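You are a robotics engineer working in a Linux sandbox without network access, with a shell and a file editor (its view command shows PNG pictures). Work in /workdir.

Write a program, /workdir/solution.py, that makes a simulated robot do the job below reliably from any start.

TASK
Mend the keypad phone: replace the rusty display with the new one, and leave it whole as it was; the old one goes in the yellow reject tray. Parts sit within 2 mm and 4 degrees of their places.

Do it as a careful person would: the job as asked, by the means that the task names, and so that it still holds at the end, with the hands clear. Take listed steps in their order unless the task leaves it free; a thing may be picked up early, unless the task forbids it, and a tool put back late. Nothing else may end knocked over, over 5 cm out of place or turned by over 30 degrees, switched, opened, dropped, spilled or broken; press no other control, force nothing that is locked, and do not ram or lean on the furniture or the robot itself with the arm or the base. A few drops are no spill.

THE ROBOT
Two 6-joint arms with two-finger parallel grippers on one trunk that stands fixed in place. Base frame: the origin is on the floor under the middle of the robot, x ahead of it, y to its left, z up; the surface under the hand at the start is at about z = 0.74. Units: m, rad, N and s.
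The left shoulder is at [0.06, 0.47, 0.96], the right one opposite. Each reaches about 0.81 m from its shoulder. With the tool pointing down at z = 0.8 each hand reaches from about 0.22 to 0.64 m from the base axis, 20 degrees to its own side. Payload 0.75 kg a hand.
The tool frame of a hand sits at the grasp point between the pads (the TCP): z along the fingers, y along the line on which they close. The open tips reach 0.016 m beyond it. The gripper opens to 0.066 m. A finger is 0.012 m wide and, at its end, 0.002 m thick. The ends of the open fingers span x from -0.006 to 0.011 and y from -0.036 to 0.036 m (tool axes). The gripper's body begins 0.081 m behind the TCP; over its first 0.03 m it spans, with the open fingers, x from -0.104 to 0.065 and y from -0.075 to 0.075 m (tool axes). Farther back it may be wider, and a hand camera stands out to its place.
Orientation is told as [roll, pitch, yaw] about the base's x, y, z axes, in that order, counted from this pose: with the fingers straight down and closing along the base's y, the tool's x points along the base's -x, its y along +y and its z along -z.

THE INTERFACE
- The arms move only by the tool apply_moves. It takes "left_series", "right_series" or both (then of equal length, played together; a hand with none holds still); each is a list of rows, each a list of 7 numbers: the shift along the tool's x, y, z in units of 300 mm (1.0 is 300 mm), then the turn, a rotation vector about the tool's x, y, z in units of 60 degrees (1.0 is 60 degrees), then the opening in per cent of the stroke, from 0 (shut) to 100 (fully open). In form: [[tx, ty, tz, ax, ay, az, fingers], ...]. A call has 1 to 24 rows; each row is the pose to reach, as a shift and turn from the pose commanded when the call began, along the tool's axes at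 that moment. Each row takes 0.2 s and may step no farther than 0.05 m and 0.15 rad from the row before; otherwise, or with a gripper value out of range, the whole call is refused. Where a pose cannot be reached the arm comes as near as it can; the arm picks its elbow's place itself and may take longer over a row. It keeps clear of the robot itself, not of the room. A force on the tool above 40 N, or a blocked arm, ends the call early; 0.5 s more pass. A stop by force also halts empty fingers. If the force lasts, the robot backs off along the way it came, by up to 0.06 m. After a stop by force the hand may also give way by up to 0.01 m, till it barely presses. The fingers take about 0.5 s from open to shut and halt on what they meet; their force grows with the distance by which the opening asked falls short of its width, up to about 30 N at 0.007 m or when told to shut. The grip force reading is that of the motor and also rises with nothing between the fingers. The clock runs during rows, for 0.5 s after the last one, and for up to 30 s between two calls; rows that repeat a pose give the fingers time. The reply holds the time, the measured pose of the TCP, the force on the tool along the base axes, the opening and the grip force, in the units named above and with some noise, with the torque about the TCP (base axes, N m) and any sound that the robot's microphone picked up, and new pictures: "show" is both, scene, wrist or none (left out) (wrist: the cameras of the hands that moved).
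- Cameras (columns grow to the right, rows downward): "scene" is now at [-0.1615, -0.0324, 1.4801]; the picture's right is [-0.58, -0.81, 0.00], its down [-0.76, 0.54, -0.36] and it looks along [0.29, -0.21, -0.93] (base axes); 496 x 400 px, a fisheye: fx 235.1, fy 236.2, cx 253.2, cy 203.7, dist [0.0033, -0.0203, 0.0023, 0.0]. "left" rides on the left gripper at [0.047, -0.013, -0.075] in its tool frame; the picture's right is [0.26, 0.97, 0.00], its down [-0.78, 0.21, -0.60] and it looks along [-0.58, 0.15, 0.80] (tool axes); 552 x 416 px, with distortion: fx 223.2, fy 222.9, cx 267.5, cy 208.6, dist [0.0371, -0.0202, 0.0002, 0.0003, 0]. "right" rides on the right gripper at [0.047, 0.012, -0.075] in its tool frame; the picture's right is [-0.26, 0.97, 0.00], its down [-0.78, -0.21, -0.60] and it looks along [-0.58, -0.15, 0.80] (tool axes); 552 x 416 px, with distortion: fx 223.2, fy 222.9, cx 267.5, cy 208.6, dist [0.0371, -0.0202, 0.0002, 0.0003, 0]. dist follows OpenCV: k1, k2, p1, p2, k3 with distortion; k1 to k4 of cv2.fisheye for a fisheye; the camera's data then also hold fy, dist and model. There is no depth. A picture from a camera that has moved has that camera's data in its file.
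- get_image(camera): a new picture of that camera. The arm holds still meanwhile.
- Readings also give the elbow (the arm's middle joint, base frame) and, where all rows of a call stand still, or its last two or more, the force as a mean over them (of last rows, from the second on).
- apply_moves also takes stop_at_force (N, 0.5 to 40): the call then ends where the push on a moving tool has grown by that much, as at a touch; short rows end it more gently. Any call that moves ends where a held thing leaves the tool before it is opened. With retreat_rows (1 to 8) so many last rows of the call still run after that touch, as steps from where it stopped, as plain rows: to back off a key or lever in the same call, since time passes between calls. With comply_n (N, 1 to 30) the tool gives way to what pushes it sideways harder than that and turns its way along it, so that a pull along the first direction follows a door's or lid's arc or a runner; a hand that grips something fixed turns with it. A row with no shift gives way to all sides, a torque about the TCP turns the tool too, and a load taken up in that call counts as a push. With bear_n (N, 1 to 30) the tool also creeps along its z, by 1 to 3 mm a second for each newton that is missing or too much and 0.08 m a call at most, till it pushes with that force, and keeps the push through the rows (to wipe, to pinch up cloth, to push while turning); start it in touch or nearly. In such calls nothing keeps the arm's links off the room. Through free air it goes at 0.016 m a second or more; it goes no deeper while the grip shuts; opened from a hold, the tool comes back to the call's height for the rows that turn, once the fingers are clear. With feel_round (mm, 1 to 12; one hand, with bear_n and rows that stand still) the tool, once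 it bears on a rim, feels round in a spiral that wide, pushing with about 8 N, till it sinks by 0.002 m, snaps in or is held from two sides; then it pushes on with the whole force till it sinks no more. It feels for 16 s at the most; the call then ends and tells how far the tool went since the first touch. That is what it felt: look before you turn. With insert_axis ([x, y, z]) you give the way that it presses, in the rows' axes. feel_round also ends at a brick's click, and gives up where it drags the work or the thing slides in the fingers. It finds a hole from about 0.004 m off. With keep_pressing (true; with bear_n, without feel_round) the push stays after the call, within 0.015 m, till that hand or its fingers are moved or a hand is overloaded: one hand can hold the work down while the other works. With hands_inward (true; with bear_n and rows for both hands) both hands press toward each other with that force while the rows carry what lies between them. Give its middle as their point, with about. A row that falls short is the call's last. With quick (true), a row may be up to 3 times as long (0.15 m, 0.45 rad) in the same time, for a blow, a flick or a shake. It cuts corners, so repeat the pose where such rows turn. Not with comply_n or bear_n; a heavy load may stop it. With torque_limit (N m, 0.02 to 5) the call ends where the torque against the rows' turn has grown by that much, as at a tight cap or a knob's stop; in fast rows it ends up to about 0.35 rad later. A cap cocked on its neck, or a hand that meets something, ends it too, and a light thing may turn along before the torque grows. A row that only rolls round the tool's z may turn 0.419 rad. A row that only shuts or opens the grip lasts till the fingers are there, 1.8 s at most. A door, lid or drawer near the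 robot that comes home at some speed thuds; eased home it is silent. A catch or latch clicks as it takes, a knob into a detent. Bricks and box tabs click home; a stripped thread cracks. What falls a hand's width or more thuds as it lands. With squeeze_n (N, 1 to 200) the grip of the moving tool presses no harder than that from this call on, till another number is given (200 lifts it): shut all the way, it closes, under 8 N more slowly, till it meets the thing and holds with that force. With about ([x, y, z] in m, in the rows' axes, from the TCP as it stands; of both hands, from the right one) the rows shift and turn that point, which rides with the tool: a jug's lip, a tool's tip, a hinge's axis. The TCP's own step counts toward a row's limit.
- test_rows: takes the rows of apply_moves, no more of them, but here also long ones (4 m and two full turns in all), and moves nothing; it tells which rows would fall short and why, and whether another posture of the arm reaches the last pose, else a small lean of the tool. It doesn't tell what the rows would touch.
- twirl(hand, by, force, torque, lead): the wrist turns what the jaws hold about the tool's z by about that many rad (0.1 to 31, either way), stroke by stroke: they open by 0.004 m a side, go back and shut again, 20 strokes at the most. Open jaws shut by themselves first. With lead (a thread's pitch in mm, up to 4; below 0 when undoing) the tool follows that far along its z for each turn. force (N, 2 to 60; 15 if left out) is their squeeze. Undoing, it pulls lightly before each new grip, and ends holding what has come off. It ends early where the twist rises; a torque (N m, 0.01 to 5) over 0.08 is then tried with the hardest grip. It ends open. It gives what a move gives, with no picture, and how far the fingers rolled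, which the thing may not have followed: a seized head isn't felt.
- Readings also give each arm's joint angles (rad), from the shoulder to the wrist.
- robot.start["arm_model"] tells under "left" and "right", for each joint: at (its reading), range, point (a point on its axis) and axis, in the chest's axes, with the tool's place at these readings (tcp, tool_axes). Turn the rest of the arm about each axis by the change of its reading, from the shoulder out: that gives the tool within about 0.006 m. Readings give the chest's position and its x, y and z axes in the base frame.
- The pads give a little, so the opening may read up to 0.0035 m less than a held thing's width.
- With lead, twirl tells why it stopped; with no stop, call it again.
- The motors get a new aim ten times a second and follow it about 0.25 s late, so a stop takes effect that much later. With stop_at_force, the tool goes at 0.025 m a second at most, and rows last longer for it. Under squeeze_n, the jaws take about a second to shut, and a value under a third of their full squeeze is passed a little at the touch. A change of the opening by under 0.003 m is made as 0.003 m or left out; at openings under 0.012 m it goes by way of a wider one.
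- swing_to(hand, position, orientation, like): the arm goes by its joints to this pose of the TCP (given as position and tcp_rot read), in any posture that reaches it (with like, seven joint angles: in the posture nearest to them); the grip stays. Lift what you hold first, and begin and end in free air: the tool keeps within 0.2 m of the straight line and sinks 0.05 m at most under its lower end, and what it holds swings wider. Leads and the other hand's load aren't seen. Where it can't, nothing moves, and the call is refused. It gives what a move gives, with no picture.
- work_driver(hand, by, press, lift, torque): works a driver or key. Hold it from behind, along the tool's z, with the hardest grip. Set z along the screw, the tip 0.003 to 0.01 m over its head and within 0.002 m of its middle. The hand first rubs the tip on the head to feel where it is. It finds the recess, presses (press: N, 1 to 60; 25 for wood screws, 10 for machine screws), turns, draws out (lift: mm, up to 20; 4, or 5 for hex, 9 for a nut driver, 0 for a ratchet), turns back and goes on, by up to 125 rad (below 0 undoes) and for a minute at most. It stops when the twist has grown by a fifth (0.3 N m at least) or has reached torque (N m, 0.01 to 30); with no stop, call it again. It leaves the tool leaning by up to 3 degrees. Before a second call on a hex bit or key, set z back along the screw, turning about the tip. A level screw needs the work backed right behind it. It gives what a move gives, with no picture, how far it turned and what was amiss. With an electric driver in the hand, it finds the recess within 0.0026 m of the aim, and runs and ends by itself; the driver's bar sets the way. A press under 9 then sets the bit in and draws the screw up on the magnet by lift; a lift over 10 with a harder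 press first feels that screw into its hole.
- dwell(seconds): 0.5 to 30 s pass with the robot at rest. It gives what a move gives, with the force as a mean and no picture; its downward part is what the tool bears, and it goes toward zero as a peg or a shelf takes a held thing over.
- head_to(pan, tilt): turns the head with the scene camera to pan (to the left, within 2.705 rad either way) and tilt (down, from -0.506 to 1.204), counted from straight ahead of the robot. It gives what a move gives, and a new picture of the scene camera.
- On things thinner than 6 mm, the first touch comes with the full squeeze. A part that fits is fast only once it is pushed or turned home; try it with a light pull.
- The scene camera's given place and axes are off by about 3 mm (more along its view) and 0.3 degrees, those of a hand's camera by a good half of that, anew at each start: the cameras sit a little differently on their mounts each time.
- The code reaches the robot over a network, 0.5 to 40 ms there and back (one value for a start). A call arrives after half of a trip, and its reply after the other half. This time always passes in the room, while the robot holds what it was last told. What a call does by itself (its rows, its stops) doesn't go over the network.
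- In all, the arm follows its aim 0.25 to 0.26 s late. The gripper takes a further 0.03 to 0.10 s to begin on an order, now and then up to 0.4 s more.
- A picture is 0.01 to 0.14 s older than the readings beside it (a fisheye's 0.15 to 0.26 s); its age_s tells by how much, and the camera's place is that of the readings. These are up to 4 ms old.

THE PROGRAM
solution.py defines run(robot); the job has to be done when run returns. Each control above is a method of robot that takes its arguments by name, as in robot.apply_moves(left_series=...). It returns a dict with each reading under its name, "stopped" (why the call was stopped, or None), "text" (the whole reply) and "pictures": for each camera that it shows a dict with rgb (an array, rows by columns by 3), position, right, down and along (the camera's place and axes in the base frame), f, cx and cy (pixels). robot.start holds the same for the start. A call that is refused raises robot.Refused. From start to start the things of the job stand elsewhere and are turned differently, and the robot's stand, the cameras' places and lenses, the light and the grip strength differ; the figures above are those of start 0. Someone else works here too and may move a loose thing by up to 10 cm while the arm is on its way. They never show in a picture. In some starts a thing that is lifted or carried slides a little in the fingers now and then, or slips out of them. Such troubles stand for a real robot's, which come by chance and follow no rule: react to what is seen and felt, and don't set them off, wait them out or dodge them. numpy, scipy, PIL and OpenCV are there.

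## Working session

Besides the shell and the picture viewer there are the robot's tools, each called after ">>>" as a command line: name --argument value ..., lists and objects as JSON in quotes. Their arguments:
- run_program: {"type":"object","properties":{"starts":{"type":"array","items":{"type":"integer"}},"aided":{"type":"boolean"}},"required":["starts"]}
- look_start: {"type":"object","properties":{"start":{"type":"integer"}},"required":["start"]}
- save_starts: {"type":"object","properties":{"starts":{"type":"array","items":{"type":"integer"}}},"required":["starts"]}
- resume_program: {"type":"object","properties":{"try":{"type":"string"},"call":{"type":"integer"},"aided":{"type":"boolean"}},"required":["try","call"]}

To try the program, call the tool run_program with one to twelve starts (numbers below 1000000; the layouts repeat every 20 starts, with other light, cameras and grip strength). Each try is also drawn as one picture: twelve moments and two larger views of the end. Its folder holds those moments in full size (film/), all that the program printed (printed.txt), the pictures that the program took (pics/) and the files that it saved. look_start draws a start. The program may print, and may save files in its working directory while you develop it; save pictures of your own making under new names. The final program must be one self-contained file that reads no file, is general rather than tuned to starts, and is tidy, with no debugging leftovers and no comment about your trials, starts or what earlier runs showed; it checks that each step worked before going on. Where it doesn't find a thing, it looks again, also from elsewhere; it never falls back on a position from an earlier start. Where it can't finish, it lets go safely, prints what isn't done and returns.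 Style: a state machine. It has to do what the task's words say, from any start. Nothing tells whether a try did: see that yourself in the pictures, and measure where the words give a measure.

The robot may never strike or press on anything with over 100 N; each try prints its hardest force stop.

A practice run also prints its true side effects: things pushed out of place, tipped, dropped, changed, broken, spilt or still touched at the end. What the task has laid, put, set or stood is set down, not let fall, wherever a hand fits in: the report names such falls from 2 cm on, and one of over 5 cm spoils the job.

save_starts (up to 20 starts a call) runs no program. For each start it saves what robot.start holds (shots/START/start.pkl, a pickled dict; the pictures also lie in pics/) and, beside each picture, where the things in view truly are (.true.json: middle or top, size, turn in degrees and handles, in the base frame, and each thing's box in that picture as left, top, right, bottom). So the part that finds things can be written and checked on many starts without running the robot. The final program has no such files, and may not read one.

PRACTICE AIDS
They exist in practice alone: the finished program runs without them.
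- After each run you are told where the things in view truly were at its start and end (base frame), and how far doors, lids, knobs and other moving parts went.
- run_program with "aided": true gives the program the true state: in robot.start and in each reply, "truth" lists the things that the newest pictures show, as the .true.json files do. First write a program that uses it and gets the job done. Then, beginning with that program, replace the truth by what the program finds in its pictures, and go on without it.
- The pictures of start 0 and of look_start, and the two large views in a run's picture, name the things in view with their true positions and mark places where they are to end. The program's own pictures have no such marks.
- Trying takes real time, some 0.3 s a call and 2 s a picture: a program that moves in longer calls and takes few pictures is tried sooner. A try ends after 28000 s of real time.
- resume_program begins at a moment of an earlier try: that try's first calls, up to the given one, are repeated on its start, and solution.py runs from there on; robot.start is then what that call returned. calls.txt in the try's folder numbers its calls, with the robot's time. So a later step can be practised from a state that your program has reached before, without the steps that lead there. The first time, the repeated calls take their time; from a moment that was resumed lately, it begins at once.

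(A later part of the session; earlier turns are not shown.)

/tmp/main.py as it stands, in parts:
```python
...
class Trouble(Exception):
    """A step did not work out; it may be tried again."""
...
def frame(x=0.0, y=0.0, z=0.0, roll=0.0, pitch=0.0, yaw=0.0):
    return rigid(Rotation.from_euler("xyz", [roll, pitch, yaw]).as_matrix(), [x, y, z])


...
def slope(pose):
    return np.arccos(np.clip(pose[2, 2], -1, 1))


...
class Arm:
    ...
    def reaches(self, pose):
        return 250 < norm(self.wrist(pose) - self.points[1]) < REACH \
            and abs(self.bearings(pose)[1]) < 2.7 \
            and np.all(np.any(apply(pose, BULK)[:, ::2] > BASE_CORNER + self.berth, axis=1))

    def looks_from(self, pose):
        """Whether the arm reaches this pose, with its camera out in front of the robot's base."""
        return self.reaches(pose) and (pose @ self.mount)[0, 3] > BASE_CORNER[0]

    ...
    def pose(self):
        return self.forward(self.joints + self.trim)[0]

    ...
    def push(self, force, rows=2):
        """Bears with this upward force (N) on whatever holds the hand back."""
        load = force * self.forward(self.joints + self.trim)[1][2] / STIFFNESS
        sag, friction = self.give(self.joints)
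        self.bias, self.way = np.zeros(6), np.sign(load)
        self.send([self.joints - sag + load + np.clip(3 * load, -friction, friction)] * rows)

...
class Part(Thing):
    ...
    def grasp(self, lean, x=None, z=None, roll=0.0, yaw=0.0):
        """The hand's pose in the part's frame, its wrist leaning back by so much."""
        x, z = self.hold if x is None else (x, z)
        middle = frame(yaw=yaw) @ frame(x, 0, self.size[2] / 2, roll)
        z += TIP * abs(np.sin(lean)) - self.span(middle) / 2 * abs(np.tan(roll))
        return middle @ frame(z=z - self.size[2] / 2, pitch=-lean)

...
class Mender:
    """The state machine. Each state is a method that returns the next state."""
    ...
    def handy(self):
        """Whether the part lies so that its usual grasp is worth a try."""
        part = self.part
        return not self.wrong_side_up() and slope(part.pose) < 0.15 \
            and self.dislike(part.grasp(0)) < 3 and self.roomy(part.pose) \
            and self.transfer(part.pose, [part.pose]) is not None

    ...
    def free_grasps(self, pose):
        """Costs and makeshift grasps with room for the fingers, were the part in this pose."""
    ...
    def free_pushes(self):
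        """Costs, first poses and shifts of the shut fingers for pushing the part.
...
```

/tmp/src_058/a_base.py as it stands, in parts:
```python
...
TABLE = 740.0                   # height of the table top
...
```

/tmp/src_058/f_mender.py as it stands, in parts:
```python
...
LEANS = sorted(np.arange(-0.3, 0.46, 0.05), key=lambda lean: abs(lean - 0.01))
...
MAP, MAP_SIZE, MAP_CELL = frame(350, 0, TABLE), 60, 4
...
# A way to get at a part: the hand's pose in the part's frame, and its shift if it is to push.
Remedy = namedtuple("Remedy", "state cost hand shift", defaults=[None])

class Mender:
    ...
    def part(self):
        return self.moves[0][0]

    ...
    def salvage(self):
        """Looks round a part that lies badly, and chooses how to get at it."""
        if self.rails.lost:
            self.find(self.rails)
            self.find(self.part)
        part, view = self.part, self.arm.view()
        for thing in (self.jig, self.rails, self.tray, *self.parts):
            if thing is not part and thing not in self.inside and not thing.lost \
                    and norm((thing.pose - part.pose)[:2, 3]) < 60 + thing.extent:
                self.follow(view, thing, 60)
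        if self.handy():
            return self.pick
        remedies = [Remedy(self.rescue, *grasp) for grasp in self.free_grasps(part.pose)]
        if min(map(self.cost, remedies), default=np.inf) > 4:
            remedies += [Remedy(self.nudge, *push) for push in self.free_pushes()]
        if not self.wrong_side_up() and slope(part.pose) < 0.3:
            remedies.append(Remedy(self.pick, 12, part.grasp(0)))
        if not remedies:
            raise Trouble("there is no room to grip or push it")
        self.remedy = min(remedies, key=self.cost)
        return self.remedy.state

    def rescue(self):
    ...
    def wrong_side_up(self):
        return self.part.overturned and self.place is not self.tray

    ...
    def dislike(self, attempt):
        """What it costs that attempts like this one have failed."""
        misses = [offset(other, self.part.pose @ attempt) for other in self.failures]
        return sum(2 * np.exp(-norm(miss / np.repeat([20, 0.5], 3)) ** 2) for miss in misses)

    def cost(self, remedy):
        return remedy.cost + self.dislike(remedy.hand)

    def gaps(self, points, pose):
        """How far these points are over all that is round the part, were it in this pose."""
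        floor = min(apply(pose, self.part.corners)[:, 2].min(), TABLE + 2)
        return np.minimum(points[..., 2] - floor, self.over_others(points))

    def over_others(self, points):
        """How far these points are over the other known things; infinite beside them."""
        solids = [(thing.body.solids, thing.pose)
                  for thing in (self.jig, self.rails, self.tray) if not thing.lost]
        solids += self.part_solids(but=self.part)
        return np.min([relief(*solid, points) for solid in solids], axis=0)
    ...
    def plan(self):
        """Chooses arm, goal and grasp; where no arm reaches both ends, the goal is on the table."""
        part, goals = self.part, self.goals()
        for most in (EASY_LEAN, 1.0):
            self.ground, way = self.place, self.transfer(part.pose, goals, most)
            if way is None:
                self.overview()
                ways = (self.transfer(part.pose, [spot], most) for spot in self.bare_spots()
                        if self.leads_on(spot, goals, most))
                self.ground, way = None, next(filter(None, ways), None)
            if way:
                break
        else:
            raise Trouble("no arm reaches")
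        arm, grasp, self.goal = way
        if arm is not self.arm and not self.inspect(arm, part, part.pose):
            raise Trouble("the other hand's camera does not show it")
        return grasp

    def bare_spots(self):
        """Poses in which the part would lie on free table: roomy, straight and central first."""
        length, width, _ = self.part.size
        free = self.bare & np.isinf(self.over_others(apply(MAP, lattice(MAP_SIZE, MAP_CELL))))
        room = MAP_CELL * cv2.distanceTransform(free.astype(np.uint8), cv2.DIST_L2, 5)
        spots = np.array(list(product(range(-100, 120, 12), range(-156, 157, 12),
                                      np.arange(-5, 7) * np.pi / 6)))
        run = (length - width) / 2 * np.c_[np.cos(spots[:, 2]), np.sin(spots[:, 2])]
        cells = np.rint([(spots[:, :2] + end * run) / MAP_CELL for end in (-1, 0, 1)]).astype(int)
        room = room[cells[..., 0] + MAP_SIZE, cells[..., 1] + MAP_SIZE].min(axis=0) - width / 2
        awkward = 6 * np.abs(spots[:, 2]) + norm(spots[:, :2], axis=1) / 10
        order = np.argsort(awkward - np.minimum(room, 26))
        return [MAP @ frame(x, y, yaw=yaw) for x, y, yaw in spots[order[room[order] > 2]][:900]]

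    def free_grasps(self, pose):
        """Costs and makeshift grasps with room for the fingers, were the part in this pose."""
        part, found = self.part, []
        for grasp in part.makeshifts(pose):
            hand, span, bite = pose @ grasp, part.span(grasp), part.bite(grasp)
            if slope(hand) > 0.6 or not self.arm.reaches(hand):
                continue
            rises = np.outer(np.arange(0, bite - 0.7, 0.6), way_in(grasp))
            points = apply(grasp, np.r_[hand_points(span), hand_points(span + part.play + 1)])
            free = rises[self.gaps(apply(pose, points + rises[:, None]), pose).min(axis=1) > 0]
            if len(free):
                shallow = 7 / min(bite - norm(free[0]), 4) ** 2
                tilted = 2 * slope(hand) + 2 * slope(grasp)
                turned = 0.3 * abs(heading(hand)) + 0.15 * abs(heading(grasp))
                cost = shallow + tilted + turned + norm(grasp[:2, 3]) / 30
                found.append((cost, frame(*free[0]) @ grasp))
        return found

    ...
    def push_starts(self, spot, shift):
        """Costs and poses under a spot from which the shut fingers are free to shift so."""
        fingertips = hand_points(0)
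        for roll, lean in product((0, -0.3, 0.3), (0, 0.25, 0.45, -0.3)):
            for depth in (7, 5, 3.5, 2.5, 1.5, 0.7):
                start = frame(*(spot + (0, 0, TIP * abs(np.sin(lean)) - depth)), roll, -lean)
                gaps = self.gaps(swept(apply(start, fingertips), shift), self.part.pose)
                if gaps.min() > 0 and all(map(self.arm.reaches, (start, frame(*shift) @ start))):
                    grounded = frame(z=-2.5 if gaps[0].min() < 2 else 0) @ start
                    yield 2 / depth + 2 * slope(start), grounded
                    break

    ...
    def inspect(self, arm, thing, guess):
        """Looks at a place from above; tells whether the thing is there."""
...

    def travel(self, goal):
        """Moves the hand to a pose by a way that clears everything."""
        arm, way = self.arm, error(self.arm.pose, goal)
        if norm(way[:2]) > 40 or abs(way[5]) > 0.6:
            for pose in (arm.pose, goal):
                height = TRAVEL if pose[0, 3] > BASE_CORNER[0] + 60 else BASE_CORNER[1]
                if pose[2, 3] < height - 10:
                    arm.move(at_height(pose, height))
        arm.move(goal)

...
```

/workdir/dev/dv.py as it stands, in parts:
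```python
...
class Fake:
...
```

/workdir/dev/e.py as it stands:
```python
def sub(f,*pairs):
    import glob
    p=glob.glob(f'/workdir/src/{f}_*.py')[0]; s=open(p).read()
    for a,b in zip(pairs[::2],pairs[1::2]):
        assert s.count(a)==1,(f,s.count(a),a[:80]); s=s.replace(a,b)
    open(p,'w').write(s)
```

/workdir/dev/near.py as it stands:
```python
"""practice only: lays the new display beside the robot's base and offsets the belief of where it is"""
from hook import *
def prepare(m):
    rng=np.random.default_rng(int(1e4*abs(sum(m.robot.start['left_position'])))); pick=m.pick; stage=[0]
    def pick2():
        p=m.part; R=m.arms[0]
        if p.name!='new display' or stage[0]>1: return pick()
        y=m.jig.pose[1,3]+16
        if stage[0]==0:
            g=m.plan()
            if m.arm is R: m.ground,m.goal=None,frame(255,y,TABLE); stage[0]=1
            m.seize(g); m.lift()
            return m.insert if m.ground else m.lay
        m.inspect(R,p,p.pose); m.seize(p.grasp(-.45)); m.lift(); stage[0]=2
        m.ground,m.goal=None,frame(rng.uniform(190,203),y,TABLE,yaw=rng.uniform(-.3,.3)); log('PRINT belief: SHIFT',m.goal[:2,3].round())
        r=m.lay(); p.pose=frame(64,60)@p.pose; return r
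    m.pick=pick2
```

View /workdir/pics/v.png

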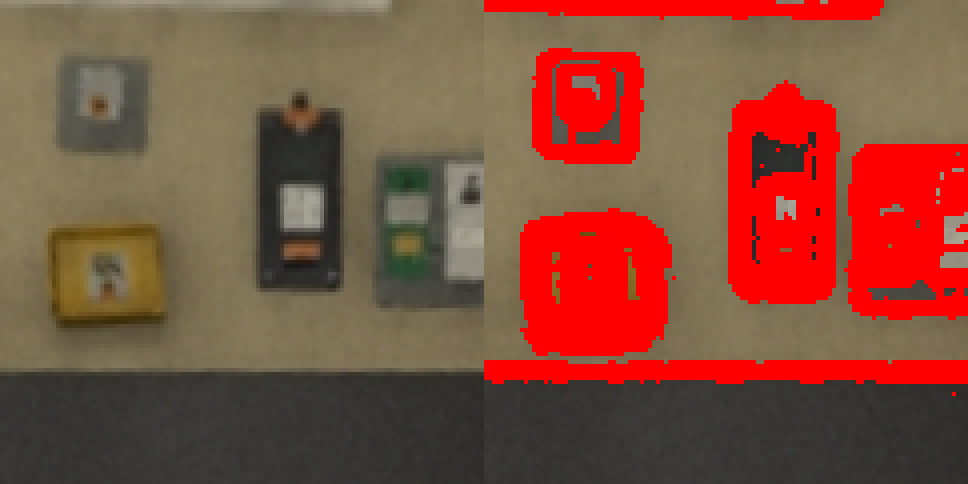

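```bash
cd /workdir/dev; python3 - <<'E'
from e import sub
sub('f',
'''        if not self.wrong_side_up() and slope(part.pose) < 0.3:
            remedies.append(Remedy(self.pick, 12, part.grasp(0)))
        if not remedies:
            raise Trouble("there is no room to grip or push it")
        self.remedy = min(remedies, key=self.cost)
        return self.remedy.state
''','''        if not self.wrong_side_up() and slope(part.pose) < 0.3 and self.arm_for(part.grasp(0)):
            remedies.append(Remedy(self.pick, 12, part.grasp(0)))
        if not remedies:
            raise Trouble("there is no room to grip or push it")
        self.remedy = min(remedies, key=self.cost)
        self.hand_to(self.arm_for(self.remedy.hand, self.remedy.shift))
        return self.remedy.state
''',
'''    def cost(self, remedy):
        return remedy.cost + self.dislike(remedy.hand)
''','''    def cost(self, remedy):
        other_arm = self.arm_for(remedy.hand, remedy.shift) is not self.arm
        return remedy.cost + self.dislike(remedy.hand) + 2 * other_arm

    def able_arm(self, *poses):
        """An arm that reaches all these poses, rather the one at work; or None."""
        arms = sorted(self.arms, key=lambda arm: arm is not self.arm)
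        return next((arm for arm in arms if all(map(arm.reaches, poses))), None)

    def arm_for(self, hand, shift=STILL):
        """The arm that is to take this pose in the part's frame and then shift so; or None."""
        return self.able_arm(self.part.pose @ hand, frame(*shift) @ self.part.pose @ hand)
''',
'''Remedy = namedtuple("Remedy", "state cost hand shift", defaults=[None])''','''STILL = (0, 0, 0)
Remedy = namedtuple("Remedy", "state cost hand shift", defaults=[STILL])''',
'''        arm, grasp, self.goal = way
        if arm is not self.arm and not self.inspect(arm, part, part.pose):
            raise Trouble("the other hand's camera does not show it")
        return grasp
''','''        arm, grasp, self.goal = way
        self.hand_to(arm)
        return grasp
''',
'''    def travel(self, goal):
''','''    def hand_to(self, arm):
        """Leaves the part to this arm, which first has to see it for itself."""
        if arm is not self.arm and not self.inspect(arm, self.part, self.part.pose):
            raise Trouble("the other hand's camera does not show it")

    def travel(self, goal):
''',
'''            if slope(hand) > 0.6 or not self.arm.reaches(hand):
                continue
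''','''            if slope(hand) > 0.6 or not self.able_arm(hand):
                continue
''',
'''all(map(self.arm.reaches, (start, frame(*shift) @ start))):''','''self.able_arm(start, frame(*shift) @ start):''',
'''        awkward = 6 * np.abs(spots[:, 2]) + norm(spots[:, :2], axis=1) / 10
''','''        cramped = np.maximum(BASE_CORNER[0] + 130 - MAP[0, 3] - spots[:, 0], 0)
        awkward = 6 * np.abs(spots[:, 2]) + norm(spots[:, :2], axis=1) / 10 + cramped / 4
''')
E
grep -n "STILL\|Remedy = " ../src/f_mender.py; python3 plans.py 2>&1 | cut -c1-200
```

```text
17:STILL = (0, 0, 0)
18:Remedy = namedtuple("Remedy", "state cost hand shift", defaults=[STILL])
342:    def arm_for(self, hand, shift=STILL):
0 [ 385. -110.] r0.10>rej | l0.10>[406. -12.]0.0 r-0.00>jig | 0.0s
1 [485. -60.] r0.15>[322. -36.]0.0 l-0.00>rej | l-0.00>[322. -36.]0.0 r0.15>jig | 0.1s
2 [385. -60.] r0.20>[394.  48.]0.5 l-0.00>rej | l-0.00>[346.  36.]0.0 r-0.00>jig | 0.2s
3 [ 385. -160.] r-0.00>rej | l0.20>[406. -48.]-1.0 r-0.00>jig | 0.2s
4 [ 385. -110.] r0.10>rej | l-0.00>[406.   0.]0.0 r-0.00>jig | 0.0s
5 [ 385. -110.] r0.10>rej | l0.20>[430. -12.]0.0 r0.05>jig | 0.0s
6 [ 385. -110.] r0.10>rej | l-0.00>[406.   0.]0.0 r-0.00>jig | 0.0s
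7 [ 435. -110.] r-0.00>rej | l-0.00>[274. -48.]0.0 r-0.00>jig | 0.2s
8 [435. -60.] r-0.00>[298.  12.]0.0 l-0.00>rej | l0.40>[298.  12.]0.0 r-0.00>jig | 1.8s
9 [ 435. -210.] r-0.00>rej | r0.40>jig | 1.6s
10 [ 385. -110.] r0.10>rej | l0.05>[394. -12.]0.0 r-0.00>jig | 0.0s
11 [ 385. -110.] r0.10>rej | l0.15>[358. -24.]0.0 r-0.00>jig | 0.0s
12 [ 385. -110.] r0.10>rej | l-0.00>[370. -12.]0.0 r-0.00>jig | 0.0s
13 [435. -60.] r-0.00>[298. -24.]0.0 l-0.00>rej | l-0.00>[298. -24.]0.0 r-0.00>jig | 0.1s
14 [ 385. -110.] r0.10>rej | l0.05>[382. -24.]0.0 r-0.00>jig | 0.0s
15 [ 385. -110.] r0.10>rej | l0.05>[394. -12.]0.0 r-0.00>jig | 0.0s
16 [ 385. -110.] r0.10>rej | l0.05>[382. -24.]0.0 r-0.00>jig | 0.0s
17 [435. -60.] r-0.00>[298.  12.]0.0 l-0.00>rej | l0.10>[298.  12.]0.0 r-0.00>jig | 0.1s
18 [ 385. -110.] r0.10>rej | r0.30>jig | 1.3s
19 [ 385. -110.] r0.10>rej | l0.15>[418. -12.]0.0 r-0.00>jig | 0.0s
```

```bash
cd /workdir/dev; python3 - <<'E'
from e import sub
sub('f','''# A way to get at a part: the hand's pose in the part's frame, and its shift if it is to push.
STILL = (0, 0, 0)
''','''STILL = (0, 0, 0)
# A way to get at a part: the hand's pose in the part's frame, and its shift if it is to push.
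''')
E
cat > cover.py <<'E'
from dv import *
m=Mender(Fake(2)); m.jig.pose=frame(385,-60,TABLE); m.jig.score=1; m.moves=m.moves[5:]; m.inside=set(); m.arm=m.arms[0]; p=m.part; p.handled=True; p.score=1
for x in (176,184,192,200,210,225):
    row=[]
    for y in (-100,0,66):
        s=''
        for yaw in np.arange(-1.5,1.6,.25):
            p.pose=frame(x,y,TABLE,yaw=yaw)
            looks=any(a.looks_from(p.pose@frame(yaw=w)@frame(pitch=-l)@p.stance) for a in m.arms for w in (0,np.pi,-.5,.5,-1.5,1.5) for l in LEANS)
            s+='?' if not looks else 'H' if m.handy() else 'g' if m.free_grasps(p.pose) else 'p' if m.free_pushes() else '.'
        row.append(s)
    print(x,*row)
E
time python3 cover.py
```

```text
176 ..???.g.???.. ..???.g.???.. ..???.g.???..
184 g.??..g..??.g g.??..g..??.g g.??..g..??.g
192 gg..pgHgp..gg gg..pgHgp..gg gg..pgHg...gg
200 gggpgHHHgpggg gggpgHHHgpggg gggpgHHHgpggg
210 ggggHHHHHgggg ggggHHHHHgggg ggggHHHHHgggg
225 gggHHHHHHHggg gggHHHHHHHggg gggHHHHHHHggg
real	0m41.136s
user	0m40.509s
sys	0m0.069s
```

```bash
cd /workdir; sed -i 's/    m.ground,m.goal=None,frame(rng.uniform(190,203),y,TABLE,yaw=rng.uniform(-.3,.3))/    m.ground,m.goal=None,frame(rng.uniform(195,205),y+rng.uniform(0,70),TABLE,yaw=rng.uniform(-.3,.3))/' dev/near.py; grep -n "uniform" dev/near.py | cut -c1-160; cat solution.py
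```

```text
15:        m.ground,m.goal=None,frame(rng.uniform(195,205),y+rng.uniform(0,70),TABLE,yaw=rng.uniform(-.3,.3)); log('PRINT belief: SHIFT',m.goal[:2,3].round())
import sys; sys.path.insert(0,'/workdir/dev')
import hook
def run(robot): hook.go(robot)
```

>>> run_program --starts '[202,103,222,221,227,230,231,232,234,236,238,224]' --aided true

```text
start 202: the program ran to its end; ended at 553 s after 587 calls; force stops 0; side effects: none; picture: runs/061_start202/film.png
truly, at the start (base frame, m): new display middle [0.479, 0.135, 0.757], turned -94.0 degrees; front shell middle [0.385, -0.06, 0.771], turned -90.0 degrees; battery cover middle [0.385, -0.06, 0.778], turned -90.0 degrees; rejects top [0.305, 0.13, 0.744], turned -87.0 degrees; parts board middle [0.355, -0.26, 0.747], turned -90.0 degrees; yellow reject tray middle [0.305, 0.13, 0.751], turned -87.0 degrees; parts board middle [0.479, 0.135, 0.747], turned -93.0 degrees; yellow lead middle [0.289, 0.425, 0.742]; yellow small plug middle [0.431, 0.404, 0.744], turned -90.0 degrees; leaflet middle [0.672, 0.061, 0.873], turned -91.0 degrees; orange keypad phone middle [0.546, 0.378, 0.772], turned -90.0 degrees; yellow wide plug middle [0.43, 0.446, 0.744], turned -90.0 degrees
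truly, at the end (base frame, m): new display middle [0.406, -0.06, 0.771], turned -90.0 degrees; front shell middle [0.385, -0.06, 0.771], turned -90.0 degrees; battery cover middle [0.385, -0.06, 0.778], turned -89.0 degrees; rusty display middle [0.307, 0.13, 0.746], turned -87.0 degrees; rejects top [0.305, 0.13, 0.744], turned -87.0 degrees; yellow lead middle [0.289, 0.425, 0.742]; yellow small plug middle [0.431, 0.404, 0.744], turned -90.0 degrees; parts board middle [0.355, -0.26, 0.747], turned -90.0 degrees; orange keypad phone middle [0.546, 0.378, 0.772], turned -90.0 degrees; purple phone middle [0.567, 0.466, 0.772], turned -90.0 degrees; yellow reject tray middle [0.305, 0.13, 0.751], turned -87.0 degrees; green phone middle [0.564, 0.554, 0.772], turned -90.0 degrees; parts board middle [0.479, 0.135, 0.747], turned -93.0 degrees

start 103: the program ran to its end; ended at 485 s after 517 calls; force stops 0; side effects: none; picture: runs/061_start103/film.png
truly, at the start (base frame, m): new display middle [0.445, 0.033, 0.757], turned -121.0 degrees; front shell middle [0.385, -0.16, 0.771], turned -90.0 degrees; battery cover middle [0.385, -0.16, 0.778], turned -90.0 degrees; rejects top [0.305, 0.03, 0.744], turned -87.0 degrees; yellow reject tray middle [0.305, 0.03, 0.751], turned -87.0 degrees; parts board middle [0.445, 0.033, 0.747], turned -120.0 degrees; parts board middle [0.355, -0.36, 0.747], turned -90.0 degrees; yellow small plug middle [0.431, 0.304, 0.744], turned -90.0 degrees; yellow lead middle [0.289, 0.325, 0.742]; orange keypad phone middle [0.546, 0.278, 0.772], turned -90.0 degrees; yellow wide plug middle [0.431, 0.346, 0.744], turned -90.0 degrees; leaflet middle [0.66, -0.118, 0.873], turned -83.0 degrees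; purple phone middle [0.567, 0.366, 0.772], turned -90.0 degrees
truly, at the end (base frame, m): new display middle [0.406, -0.16, 0.771], turned -90.0 degrees; phone board middle [0.385, -0.16, 0.775], turned -90.0 degrees; front shell middle [0.385, -0.16, 0.771], turned -90.0 degrees; inner chassis middle [0.385, -0.16, 0.777], turned -90.0 degrees; battery cover middle [0.385, -0.16, 0.778], turned -90.0 degrees; rusty display middle [0.306, 0.032, 0.746], turned -87.0 degrees; rejects top [0.305, 0.029, 0.744], turned -87.0 degrees; parts board middle [0.355, -0.36, 0.747], turned -90.0 degrees; yellow lead middle [0.289, 0.325, 0.742]; purple phone middle [0.567, 0.366, 0.772], turned -90.0 degrees; green phone middle [0.564, 0.454, 0.772], turned -90.0 degrees; orange keypad phone middle [0.546, 0.278, 0.772], turned -90.0 degrees; yellow reject tray middle [0.305, 0.029, 0.751], turned -87.0 degrees

start 222: the program ran to its end; ended at 554 s after 581 calls; force stops 0; side effects: none; picture: runs/061_start222/film.png
truly, at the start (base frame, m): new display middle [0.479, 0.135, 0.757], turned -94.0 degrees; front shell middle [0.385, -0.06, 0.771], turned -90.0 degrees; battery cover middle [0.385, -0.06, 0.778], turned -90.0 degrees; rejects top [0.305, 0.13, 0.744], turned -87.0 degrees; parts board middle [0.355, -0.26, 0.747], turned -90.0 degrees; yellow reject tray middle [0.305, 0.13, 0.751], turned -87.0 degrees; parts board middle [0.479, 0.135, 0.747], turned -93.0 degrees; yellow small plug middle [0.431, 0.404, 0.744], turned -90.0 degrees; orange keypad phone middle [0.546, 0.378, 0.772], turned -90.0 degrees; yellow lead middle [0.289, 0.425, 0.742]; yellow wide plug middle [0.43, 0.446, 0.744], turned -90.0 degrees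; leaflet middle [0.672, 0.061, 0.873], turned -91.0 degrees; purple phone middle [0.567, 0.466, 0.772], turned -90.0 degrees; brown pin plug middle [0.435, 0.522, 0.744], turned -90.0 degrees
truly, at the end (base frame, m): new display middle [0.406, -0.06, 0.771], turned -90.0 degrees; front shell middle [0.385, -0.06, 0.771], turned -90.0 degrees; battery cover middle [0.385, -0.06, 0.778], turned -89.0 degrees; rusty display middle [0.308, 0.13, 0.746], turned -87.0 degrees; rejects top [0.305, 0.13, 0.744], turned -87.0 degrees; yellow lead middle [0.289, 0.425, 0.742]; yellow wide plug middle [0.43, 0.446, 0.744], turned -90.0 degrees; parts board middle [0.355, -0.26, 0.747], turned -90.0 degrees; orange keypad phone middle [0.546, 0.378, 0.772], turned -90.0 degrees; purple phone middle [0.567, 0.466, 0.772], turned -90.0 degrees; yellow reject tray middle [0.305, 0.13, 0.751], turned -87.0 degrees; green phone middle [0.564, 0.554, 0.772], turned -90.0 degrees; parts board middle [0.479, 0.135, 0.747], turned -93.0 degrees

start 221: the program ran to its end; ended at 605 s after 629 calls; force stops 0; side effects: none; picture: runs/061_start221/film.png
truly, at the start (base frame, m): new display middle [0.517, 0.182, 0.757], turned -116.0 degrees; front shell middle [0.485, -0.06, 0.771], turned -90.0 degrees; battery cover middle [0.485, -0.06, 0.778], turned -90.0 degrees; rejects top [0.419, 0.047, 0.744], turned -173.0 degrees; yellow reject tray middle [0.419, 0.047, 0.751], turned -173.0 degrees; parts board middle [0.517, 0.182, 0.747], turned -115.0 degrees; parts board middle [0.455, -0.26, 0.747], turned -90.0 degrees; yellow lead middle [0.389, 0.425, 0.742]; leaflet middle [0.728, -0.161, 0.873], turned -87.0 degrees; orange keypad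 phone middle [0.646, 0.378, 0.772], turned -90.0 degrees
truly, at the end (base frame, m): new display middle [0.506, -0.06, 0.771], turned -90.0 degrees; phone board middle [0.485, -0.06, 0.775], turned -90.0 degrees; front shell middle [0.485, -0.06, 0.771], turned -90.0 degrees; battery cover middle [0.485, -0.06, 0.778], turned -90.0 degrees; rusty display middle [0.419, 0.048, 0.746], turned -174.0 degrees; rejects top [0.419, 0.047, 0.744], turned -173.0 degrees; yellow lead middle [0.389, 0.425, 0.742]; parts board middle [0.455, -0.26, 0.747], turned -90.0 degrees; brown pin plug middle [0.535, 0.522, 0.744], turned -90.0 degrees; parts board middle [0.517, 0.182, 0.747], turned -115.0 degrees; orange keypad phone middle [0.646, 0.378, 0.772], turned -90.0 degrees; purple phone middle [0.667, 0.466, 0.772], turned -90.0 degrees; yellow reject tray middle [0.419, 0.047, 0.751], turned -173.0 degrees; green phone middle [0.664, 0.554, 0.772], turned -90.0 degrees

start 227: the program ran to its end; ended at 606 s after 641 calls; force stops 0; side effects: none; picture: runs/061_start227/film.png
truly, at the start (base frame, m): new display middle [0.426, 0.137, 0.757], turned -100.0 degrees; front shell middle [0.435, -0.11, 0.771], turned -90.0 degrees; battery cover middle [0.435, -0.11, 0.778], turned -90.0 degrees; rejects top [0.374, 0.009, 0.744], turned -84.0 degrees; yellow reject tray middle [0.374, 0.009, 0.751], turned -84.0 degrees; parts board middle [0.426, 0.137, 0.747], turned -99.0 degrees; parts board middle [0.405, -0.31, 0.747], turned -90.0 degrees; yellow lead middle [0.339, 0.375, 0.742]; yellow small plug middle [0.481, 0.354, 0.744], turned -90.0 degrees; leaflet middle [0.661, -0.188, 0.873], turned -89.0 degrees; orange keypad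 phone middle [0.596, 0.328, 0.772], turned -90.0 degrees; yellow wide plug middle [0.481, 0.396, 0.744], turned -90.0 degrees
truly, at the end (base frame, m): new display middle [0.456, -0.11, 0.771], turned -90.0 degrees; front shell middle [0.435, -0.11, 0.771], turned -90.0 degrees; inner chassis middle [0.435, -0.11, 0.777], turned -90.0 degrees; battery cover middle [0.435, -0.11, 0.778], turned -90.0 degrees; rusty display middle [0.374, 0.021, 0.746], turned -87.0 degrees; rejects top [0.374, 0.021, 0.744], turned -87.0 degrees; yellow lead middle [0.339, 0.375, 0.742]; parts board middle [0.405, -0.31, 0.747], turned -90.0 degrees; brown pin plug middle [0.485, 0.472, 0.744], turned -90.0 degrees; orange keypad phone middle [0.596, 0.328, 0.772], turned -90.0 degrees; parts board middle [0.426, 0.137, 0.747], turned -99.0 degrees; purple phone middle [0.617, 0.416, 0.772], turned -90.0 degrees; green phone middle [0.614, 0.504, 0.772], turned -90.0 degrees; leaflet middle [0.661, -0.188, 0.873], turned -89.0 degrees

start 230: the program ran to its end; ended at 520 s after 562 calls; force stops 0; side effects: none; picture: runs/061_start230/film.png
truly, at the start (base frame, m): new display middle [0.443, 0.103, 0.757], turned -95.0 degrees; front shell middle [0.385, -0.11, 0.771], turned -90.0 degrees; battery cover middle [0.385, -0.11, 0.778], turned -90.0 degrees; rejects top [0.305, 0.08, 0.744], turned -87.0 degrees; yellow reject tray middle [0.305, 0.08, 0.751], turned -87.0 degrees; parts board middle [0.355, -0.31, 0.747], turned -90.0 degrees; leaflet middle [0.61, -0.123, 0.873], turned -90.0 degrees; parts board middle [0.443, 0.103, 0.747], turned -94.0 degrees; yellow small plug middle [0.431, 0.354, 0.744], turned -90.0 degrees;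 yellow lead middle [0.289, 0.375, 0.742]; orange keypad phone middle [0.546, 0.328, 0.772], turned -90.0 degrees; yellow wide plug middle [0.431, 0.396, 0.744], turned -90.0 degrees; earpieces box middle [0.75, -0.536, 0.807], turned -103.0 degrees; earpieces box middle [0.75, -0.53, 0.762], turned -96.0 degrees; purple phone middle [0.567, 0.416, 0.772], turned -90.0 degrees
truly, at the end (base frame, m): new display middle [0.406, -0.11, 0.771], turned -90.0 degrees; front shell middle [0.385, -0.11, 0.771], turned -90.0 degrees; battery cover middle [0.385, -0.11, 0.778], turned -90.0 degrees; rusty display middle [0.305, 0.08, 0.746], turned -41.0 degrees; rejects top [0.305, 0.08, 0.744], turned -87.0 degrees; yellow lead middle [0.289, 0.375, 0.742]; parts board middle [0.355, -0.31, 0.747], turned -90.0 degrees; orange keypad phone middle [0.546, 0.328, 0.772], turned -90.0 degrees; purple phone middle [0.567, 0.416, 0.772], turned -90.0 degrees; green phone middle [0.564, 0.504, 0.772], turned -90.0 degrees; yellow reject tray middle [0.305, 0.08, 0.751], turned -87.0 degrees; parts board middle [0.443, 0.103, 0.747], turned -94.0 degrees; leaflet middle [0.61, -0.123, 0.873], turned -90.0 degrees

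start 231: the program ran to its end; ended at 547 s after 622 calls; force stops 0; side effects: none; picture: runs/061_start231/film.png
truly, at the start (base frame, m): new display middle [0.459, 0.013, 0.757], turned -121.0 degrees; front shell middle [0.385, -0.11, 0.771], turned -90.0 degrees; battery cover middle [0.385, -0.11, 0.778], turned -90.0 degrees; rejects top [0.305, 0.08, 0.744], turned -87.0 degrees; parts board middle [0.355, -0.31, 0.747], turned -90.0 degrees; yellow reject tray middle [0.305, 0.08, 0.751], turned -87.0 degrees; parts board middle [0.459, 0.013, 0.747], turned -120.0 degrees; yellow small plug middle [0.431, 0.354, 0.744], turned -90.0 degrees; yellow lead middle [0.289, 0.375, 0.742]; orange keypad phone middle [0.546, 0.328, 0.772], turned -90.0 degrees; leaflet middle [0.7, -0.053, 0.873], turned -85.0 degrees; yellow wide plug middle [0.43, 0.396, 0.744], turned -90.0 degrees; earpieces box middle [0.75, -0.536, 0.807], turned -103.0 degrees; earpieces box middle [0.75, -0.53, 0.762], turned -96.0 degrees; purple phone middle [0.567, 0.416, 0.772], turned -90.0 degrees
truly, at the end (base frame, m): new display middle [0.406, -0.11, 0.771], turned -90.0 degrees; front shell middle [0.385, -0.11, 0.771], turned -90.0 degrees; battery cover middle [0.385, -0.11, 0.778], turned -90.0 degrees; rusty display middle [0.305, 0.081, 0.746], turned -179.0 degrees; rejects top [0.306, 0.08, 0.744], turned -87.0 degrees; yellow lead middle [0.289, 0.375, 0.742]; parts board middle [0.355, -0.31, 0.747], turned -90.0 degrees; yellow wide plug middle [0.43, 0.396, 0.744], turned -90.0 degrees; orange keypad phone middle [0.546, 0.328, 0.772], turned -90.0 degrees; purple phone middle [0.567, 0.416, 0.772], turned -90.0 degrees; green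 phone middle [0.564, 0.504, 0.772], turned -90.0 degrees; yellow reject tray middle [0.306, 0.08, 0.751], turned -87.0 degrees

start 232: the program ran to its end; ended at 584 s after 665 calls; force stops 0; side effects: none; picture: runs/061_start232/film.png
truly, at the start (base frame, m): new display middle [0.426, 0.072, 0.757], turned -83.0 degrees; front shell middle [0.385, -0.11, 0.771], turned -90.0 degrees; battery cover middle [0.385, -0.11, 0.778], turned -90.0 degrees; rejects top [0.305, 0.08, 0.744], turned -87.0 degrees; yellow reject tray middle [0.305, 0.08, 0.751], turned -87.0 degrees; parts board middle [0.426, 0.072, 0.747], turned -82.0 degrees; parts board middle [0.355, -0.31, 0.747], turned -90.0 degrees; yellow lead middle [0.289, 0.375, 0.742]
truly, at the end (base frame, m): new display middle [0.406, -0.11, 0.771], turned -90.0 degrees; front shell middle [0.385, -0.11, 0.771], turned -90.0 degrees; battery cover middle [0.385, -0.11, 0.778], turned -90.0 degrees; rusty display middle [0.307, 0.081, 0.746], turned -18.0 degrees; rejects top [0.306, 0.08, 0.744], turned -87.0 degrees; yellow lead middle [0.289, 0.375, 0.742]; parts board middle [0.355, -0.31, 0.747], turned -90.0 degrees; yellow wide plug middle [0.431, 0.396, 0.744], turned -90.0 degrees; orange keypad phone middle [0.546, 0.328, 0.772], turned -90.0 degrees; purple phone middle [0.567, 0.416, 0.772], turned -90.0 degrees; green phone middle [0.564, 0.504, 0.772], turned -90.0 degrees; yellow reject tray middle [0.306, 0.08, 0.751], turned -87.0 degrees; parts board middle [0.426, 0.072, 0.747], turned -82.0 degrees

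start 234: the program ran to its end; ended at 513 s after 541 calls; force stops 0; side effects: none; picture: runs/061_start234/film.png
truly, at the start (base frame, m): new display middle [0.431, 0.076, 0.757], turned -97.0 degrees; front shell middle [0.385, -0.11, 0.771], turned -90.0 degrees; battery cover middle [0.385, -0.11, 0.778], turned -90.0 degrees; rejects top [0.305, 0.08, 0.744], turned -87.0 degrees; parts board middle [0.355, -0.31, 0.747], turned -90.0 degrees; yellow reject tray middle [0.305, 0.08, 0.751], turned -87.0 degrees; parts board middle [0.431, 0.076, 0.747], turned -96.0 degrees; leaflet middle [0.643, -0.088, 0.873], turned -95.0 degrees; yellow small plug middle [0.431, 0.354, 0.744], turned -90.0 degrees; orange keypad phone middle [0.546, 0.328, 0.772], turned -90.0 degrees; earpieces box middle [0.75, -0.536, 0.807], turned -103.0 degrees; yellow lead middle [0.289, 0.375, 0.742]; earpieces box middle [0.75, -0.53, 0.762], turned -96.0 degrees; yellow wide plug middle [0.431, 0.396, 0.744], turned -90.0 degrees
truly, at the end (base frame, m): new display middle [0.406, -0.11, 0.771], turned -90.0 degrees; front shell middle [0.385, -0.11, 0.771], turned -90.0 degrees; battery cover middle [0.385, -0.11, 0.778], turned -90.0 degrees; rusty display middle [0.307, 0.081, 0.746], turned -41.0 degrees; rejects top [0.305, 0.08, 0.744], turned -87.0 degrees; yellow lead middle [0.289, 0.375, 0.742]; parts board middle [0.355, -0.31, 0.747], turned -90.0 degrees; orange keypad phone middle [0.546, 0.328, 0.772], turned -90.0 degrees; purple phone middle [0.567, 0.416, 0.772], turned -90.0 degrees; green phone middle [0.564, 0.504, 0.772], turned -90.0 degrees; yellow reject tray middle [0.305, 0.08, 0.751], turned -87.0 degrees; parts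 board middle [0.431, 0.076, 0.747], turned -96.0 degrees

start 236: the program ran to its end; ended at 563 s after 601 calls; force stops 0; side effects: none; picture: runs/061_start236/film.png
truly, at the start (base frame, m): new display middle [0.467, 0.061, 0.757], turned -82.0 degrees; front shell middle [0.385, -0.11, 0.771], turned -90.0 degrees; battery cover middle [0.385, -0.11, 0.778], turned -90.0 degrees; rejects top [0.305, 0.08, 0.744], turned -87.0 degrees; yellow reject tray middle [0.305, 0.08, 0.751], turned -87.0 degrees; parts board middle [0.467, 0.061, 0.747], turned -81.0 degrees; parts board middle [0.355, -0.31, 0.747], turned -90.0 degrees; leaflet middle [0.652, 0.004, 0.873], turned -84.0 degrees; yellow lead middle [0.289, 0.375, 0.742]; orange keypad phone middle [0.546, 0.328, 0.772], turned -90.0 degrees; yellow wide plug middle [0.431, 0.396, 0.744], turned -90.0 degrees
truly, at the end (base frame, m): new display middle [0.406, -0.11, 0.771], turned -90.0 degrees; front shell middle [0.385, -0.11, 0.771], turned -90.0 degrees; battery cover middle [0.385, -0.11, 0.778], turned -89.0 degrees; rusty display middle [0.306, 0.081, 0.746], turned -41.0 degrees; rejects top [0.305, 0.08, 0.744], turned -87.0 degrees; yellow lead middle [0.289, 0.375, 0.742]; parts board middle [0.355, -0.31, 0.747], turned -90.0 degrees; orange keypad phone middle [0.546, 0.328, 0.772], turned -90.0 degrees; purple phone middle [0.567, 0.416, 0.772], turned -90.0 degrees; green phone middle [0.564, 0.504, 0.772], turned -90.0 degrees; yellow reject tray middle [0.305, 0.08, 0.751], turned -87.0 degrees; parts board middle [0.467, 0.061, 0.747], turned -81.0 degrees

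start 238: the program ran to its end; ended at 473 s after 515 calls; force stops 0; side effects: none; picture: runs/061_start238/film.png
truly, at the start (base frame, m): new display middle [0.47, -0.002, 0.757], turned -91.0 degrees; front shell middle [0.385, -0.11, 0.771], turned -90.0 degrees; battery cover middle [0.385, -0.11, 0.778], turned -90.0 degrees; rejects top [0.305, 0.08, 0.744], turned -87.0 degrees; yellow reject tray middle [0.305, 0.08, 0.751], turned -87.0 degrees; parts board middle [0.355, -0.31, 0.747], turned -90.0 degrees; parts board middle [0.47, -0.002, 0.747], turned -89.0 degrees; leaflet middle [0.672, -0.092, 0.873], turned -78.0 degrees; yellow lead middle [0.289, 0.375, 0.742]; yellow small plug middle [0.431, 0.354, 0.744], turned -90.0 degrees
truly, at the end (base frame, m): front shell middle [0.385, -0.11, 0.771], turned -90.0 degrees; battery cover middle [0.385, -0.11, 0.778], turned -90.0 degrees; rusty display middle [0.305, 0.08, 0.746], turned -41.0 degrees; rejects top [0.305, 0.08, 0.744], turned -87.0 degrees; yellow lead middle [0.289, 0.375, 0.742]; parts board middle [0.355, -0.31, 0.747], turned -90.0 degrees; yellow wide plug middle [0.43, 0.396, 0.744], turned -90.0 degrees; yellow small plug middle [0.431, 0.354, 0.744], turned -90.0 degrees; brown pin plug middle [0.435, 0.472, 0.744], turned -90.0 degrees; orange keypad phone middle [0.546, 0.328, 0.772], turned -90.0 degrees; purple phone middle [0.567, 0.416, 0.772], turned -90.0 degrees; green phone middle [0.564, 0.504, 0.772], turned -90.0 degrees; yellow reject tray middle [0.305, 0.08, 0.751], turned -87.0 degrees

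start 224: the program ran to its end; ended at 629 s after 732 calls; force stops 0; side effects: none; picture: runs/061_start224/film.png
truly, at the start (base frame, m): new display middle [0.455, 0.105, 0.757], turned -66.0 degrees; front shell middle [0.385, -0.11, 0.771], turned -90.0 degrees; battery cover middle [0.385, -0.11, 0.778], turned -90.0 degrees; rejects top [0.305, 0.08, 0.744], turned -87.0 degrees; parts board middle [0.355, -0.31, 0.747], turned -90.0 degrees; yellow reject tray middle [0.305, 0.08, 0.751], turned -87.0 degrees; parts board middle [0.455, 0.105, 0.747], turned -65.0 degrees; leaflet middle [0.676, -0.044, 0.873], turned -78.0 degrees; yellow small plug middle [0.431, 0.354, 0.744], turned -90.0 degrees; orange keypad phone middle [0.546, 0.328, 0.772], turned -90.0 degrees; yellow lead middle [0.289, 0.375, 0.742]; yellow wide plug middle [0.431, 0.396, 0.744], turned -90.0 degrees
truly, at the end (base frame, m): new display middle [0.406, -0.11, 0.771], turned -90.0 degrees; front shell middle [0.385, -0.11, 0.771], turned -90.0 degrees; battery cover middle [0.385, -0.11, 0.778], turned -90.0 degrees; rusty display middle [0.305, 0.082, 0.746], turned -178.0 degrees; rejects top [0.304, 0.079, 0.744], turned -87.0 degrees; yellow lead middle [0.289, 0.375, 0.742]; parts board middle [0.355, -0.31, 0.747], turned -90.0 degrees; orange keypad phone middle [0.546, 0.328, 0.772], turned -90.0 degrees; purple phone middle [0.567, 0.416, 0.772], turned -90.0 degrees; green phone middle [0.564, 0.504, 0.772], turned -90.0 degrees; yellow reject tray middle [0.304, 0.079, 0.751], turned -87.0 degrees; parts board middle [0.455, 0.105, 0.747], turned -65.0 degrees
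```

```bash
cd /workdir; python3 dev/sm.py 61 | cut -c1-330; grep -n -E "reject tray|== " runs/061_start227/log.txt | sed -n 20,60p | cut -c1-150
```

```text
061_103  cov:L bat:L cha:L boa:L rus:L new:LIg boa:Ig cha:Ig bat:Ig cov:IgP END#514 
061_202  cov:L bat:L cha:L boa:L rus:LL new:LIg boa:Ig cha:IgP bat:Ig cov:IggP END#584 
061_221  cov:L bat:L cha:L boa:L rus:LL new:LIg boa:Ig cha:IgP bat:Ig cov:IgP END#626 
061_222  cov:L bat:L cha:L boa:L rus:LL new:LIg boa:Ig cha:IgP bat:Ig cov:IgP END#578 
061_224  cov:L bat:L cha:L boa:L rus:L new:LIg boa:Ig<SLIP>#350 cha:IgP bat:Igg cov:IgggP END#729 
061_227  cov:L bat:L cha:L boa:L rus:L new:LI<SLIP>#246SLIg boa:Ig cha:IgP bat:I<SLIP>#491Ig cov:IgP END#638 
061_230  cov:L bat:L cha:L boa:L rus:L new:LIg boa:Ig cha:IgP bat:Ig cov:IgP END#559 
061_231  cov:L bat:L cha:L boa:L rus:L new:LIg boa:Ig cha:IgP bat:Ig cov:IgP END#619 
061_232  cov:L bat:L cha:L boa:L rus:L new:LIgg boa:Ig cha:IgP bat:Ig cov:IgP END#662 
061_234  cov:L bat:L cha:L boa:L rus:L new:LIg boa:Ig cha:IgP bat:Ig cov:IgP END#538 
061_236  cov:L bat:L cha:L boa:L rus:L new:LIg boa:Ig cha:IgP bat:Ig cov:IgP END#598 
061_238  cov:L bat:L cha:L<SLIP>#106 boa:L rus:L new:Ig boa:Ig cha:IgP bat:Ig cov:IgP END#512 
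192:#155 == pick rusty display > reject tray
209:#168 == lay rusty display > reject tray
213:    #171 reject tray ok 1.00/89/0.9 n3 [375.62 6.56 740.66 | -7 -4 88] T[374   9] z740 y6 t0
223:#178 == look rusty display > reject tray
226:    #181 reject tray ok 1.00/112/0.8 n1 [376.26 5.35 740.49 | 4 14 89] T[374   9] z740 y6 t0
227:#181 == look new display > jig
235:#188 == pick new display > jig
256:#207 == lay new display > jig
272:#220 == look new display > jig
277:#225 == pick new display > jig
299:#244 == insert new display > jig
303:#246 == recover new display > jig
307:#249 == look new display > jig
315:#254 == salvage new display > jig
317:    #255 reject tray ok 0.91/93/0.7 n1 [378.27 4.50 740.06 | 7 2 90] T[374   9] z740 y6 t0
320:#255 == rescue new display > jig
335:#269 == put_aside new display > jig
337:#269 == lay new display > jig
351:#280 == look new display > jig
356:#284 == pick new display > jig
372:#297 == insert new display > jig
436:#329 == look new display > jig
441:#332 == look board > jig
444:#334 == pick board > jig
466:#353 == insert board > jig
526:#383 == look board > jig
531:#386 == look chassis > jig
534:#388 == pick chassis > jig
550:#401 == insert chassis > jig
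654:#453 == look chassis > jig
659:#456 == press chassis > jig
675:#469 == look chassis > jig
681:#473 == look battery > jig
685:#476 == pick battery > jig
701:#489 == insert battery > jig
705:#491 == recover battery > jig
709:#494 == look battery > jig
714:#498 == pick battery > jig
730:#511 == insert battery > jig
818:#555 == look battery > jig
823:#558 == look cover > jig
```

```bash
cd /workdir; printf "import sys; sys.path.insert(0,'/workdir/dev')\nimport hook,near\ndef run(robot): hook.go(robot,near.prepare)\n" > solution.py; cat dev/drop.py
```

```text
"""practice only: lets the carried part fall at random places, to exercise the recovery"""
from hook import *
def prepare(m,seed=0,chance=1.0,only=None):
    rng=np.random.default_rng(seed+int(1e4*abs(sum(m.robot.start['left_position']))+1e4*abs(m.robot.start['right_tcp_rot'][0])))
    carry=m.carry; done=set()
    def carry2(goal):
        key=m.moves[0]; a=flat(m.arm.pose@m.grip,m.part.clear); b=flat(goal,m.part.clear); J=m.jig.pose[:2,3]
        da,db=norm(a[:2,3]-J),norm(b[:2,3]-J)
        if key not in done and min(da,db)<30:
            done.add(key)
            if rng.random()<chance and (not only or m.part.name in only):
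                e=error(a,b); ss=np.linspace(0,1,400); d=np.abs(a[1,3]+ss*e[1]-J[1])
                want=rng.uniform(0,90) if rng.random()<.8 else rng.uniform(0,d.max())
                s=ss[np.argmin(np.abs(d-want))]
                p=frame(*(a[:3,3]+s*e[:3]),yaw=heading(a)+s*e[5])
                m.arm.move(a@inv(m.grip),pace=15); m.arm.move(p@inv(m.grip),pace=15)
                m.arm.set_opening(m.span+m.part.play)
                log('DROP',m.part.name,f'{(m.arm.pose@m.grip)[1,3]-J[1]:.0f}')
                m.arm.width=0
                raise Trouble('let fall')
        carry(goal)
    m.carry=carry2
```

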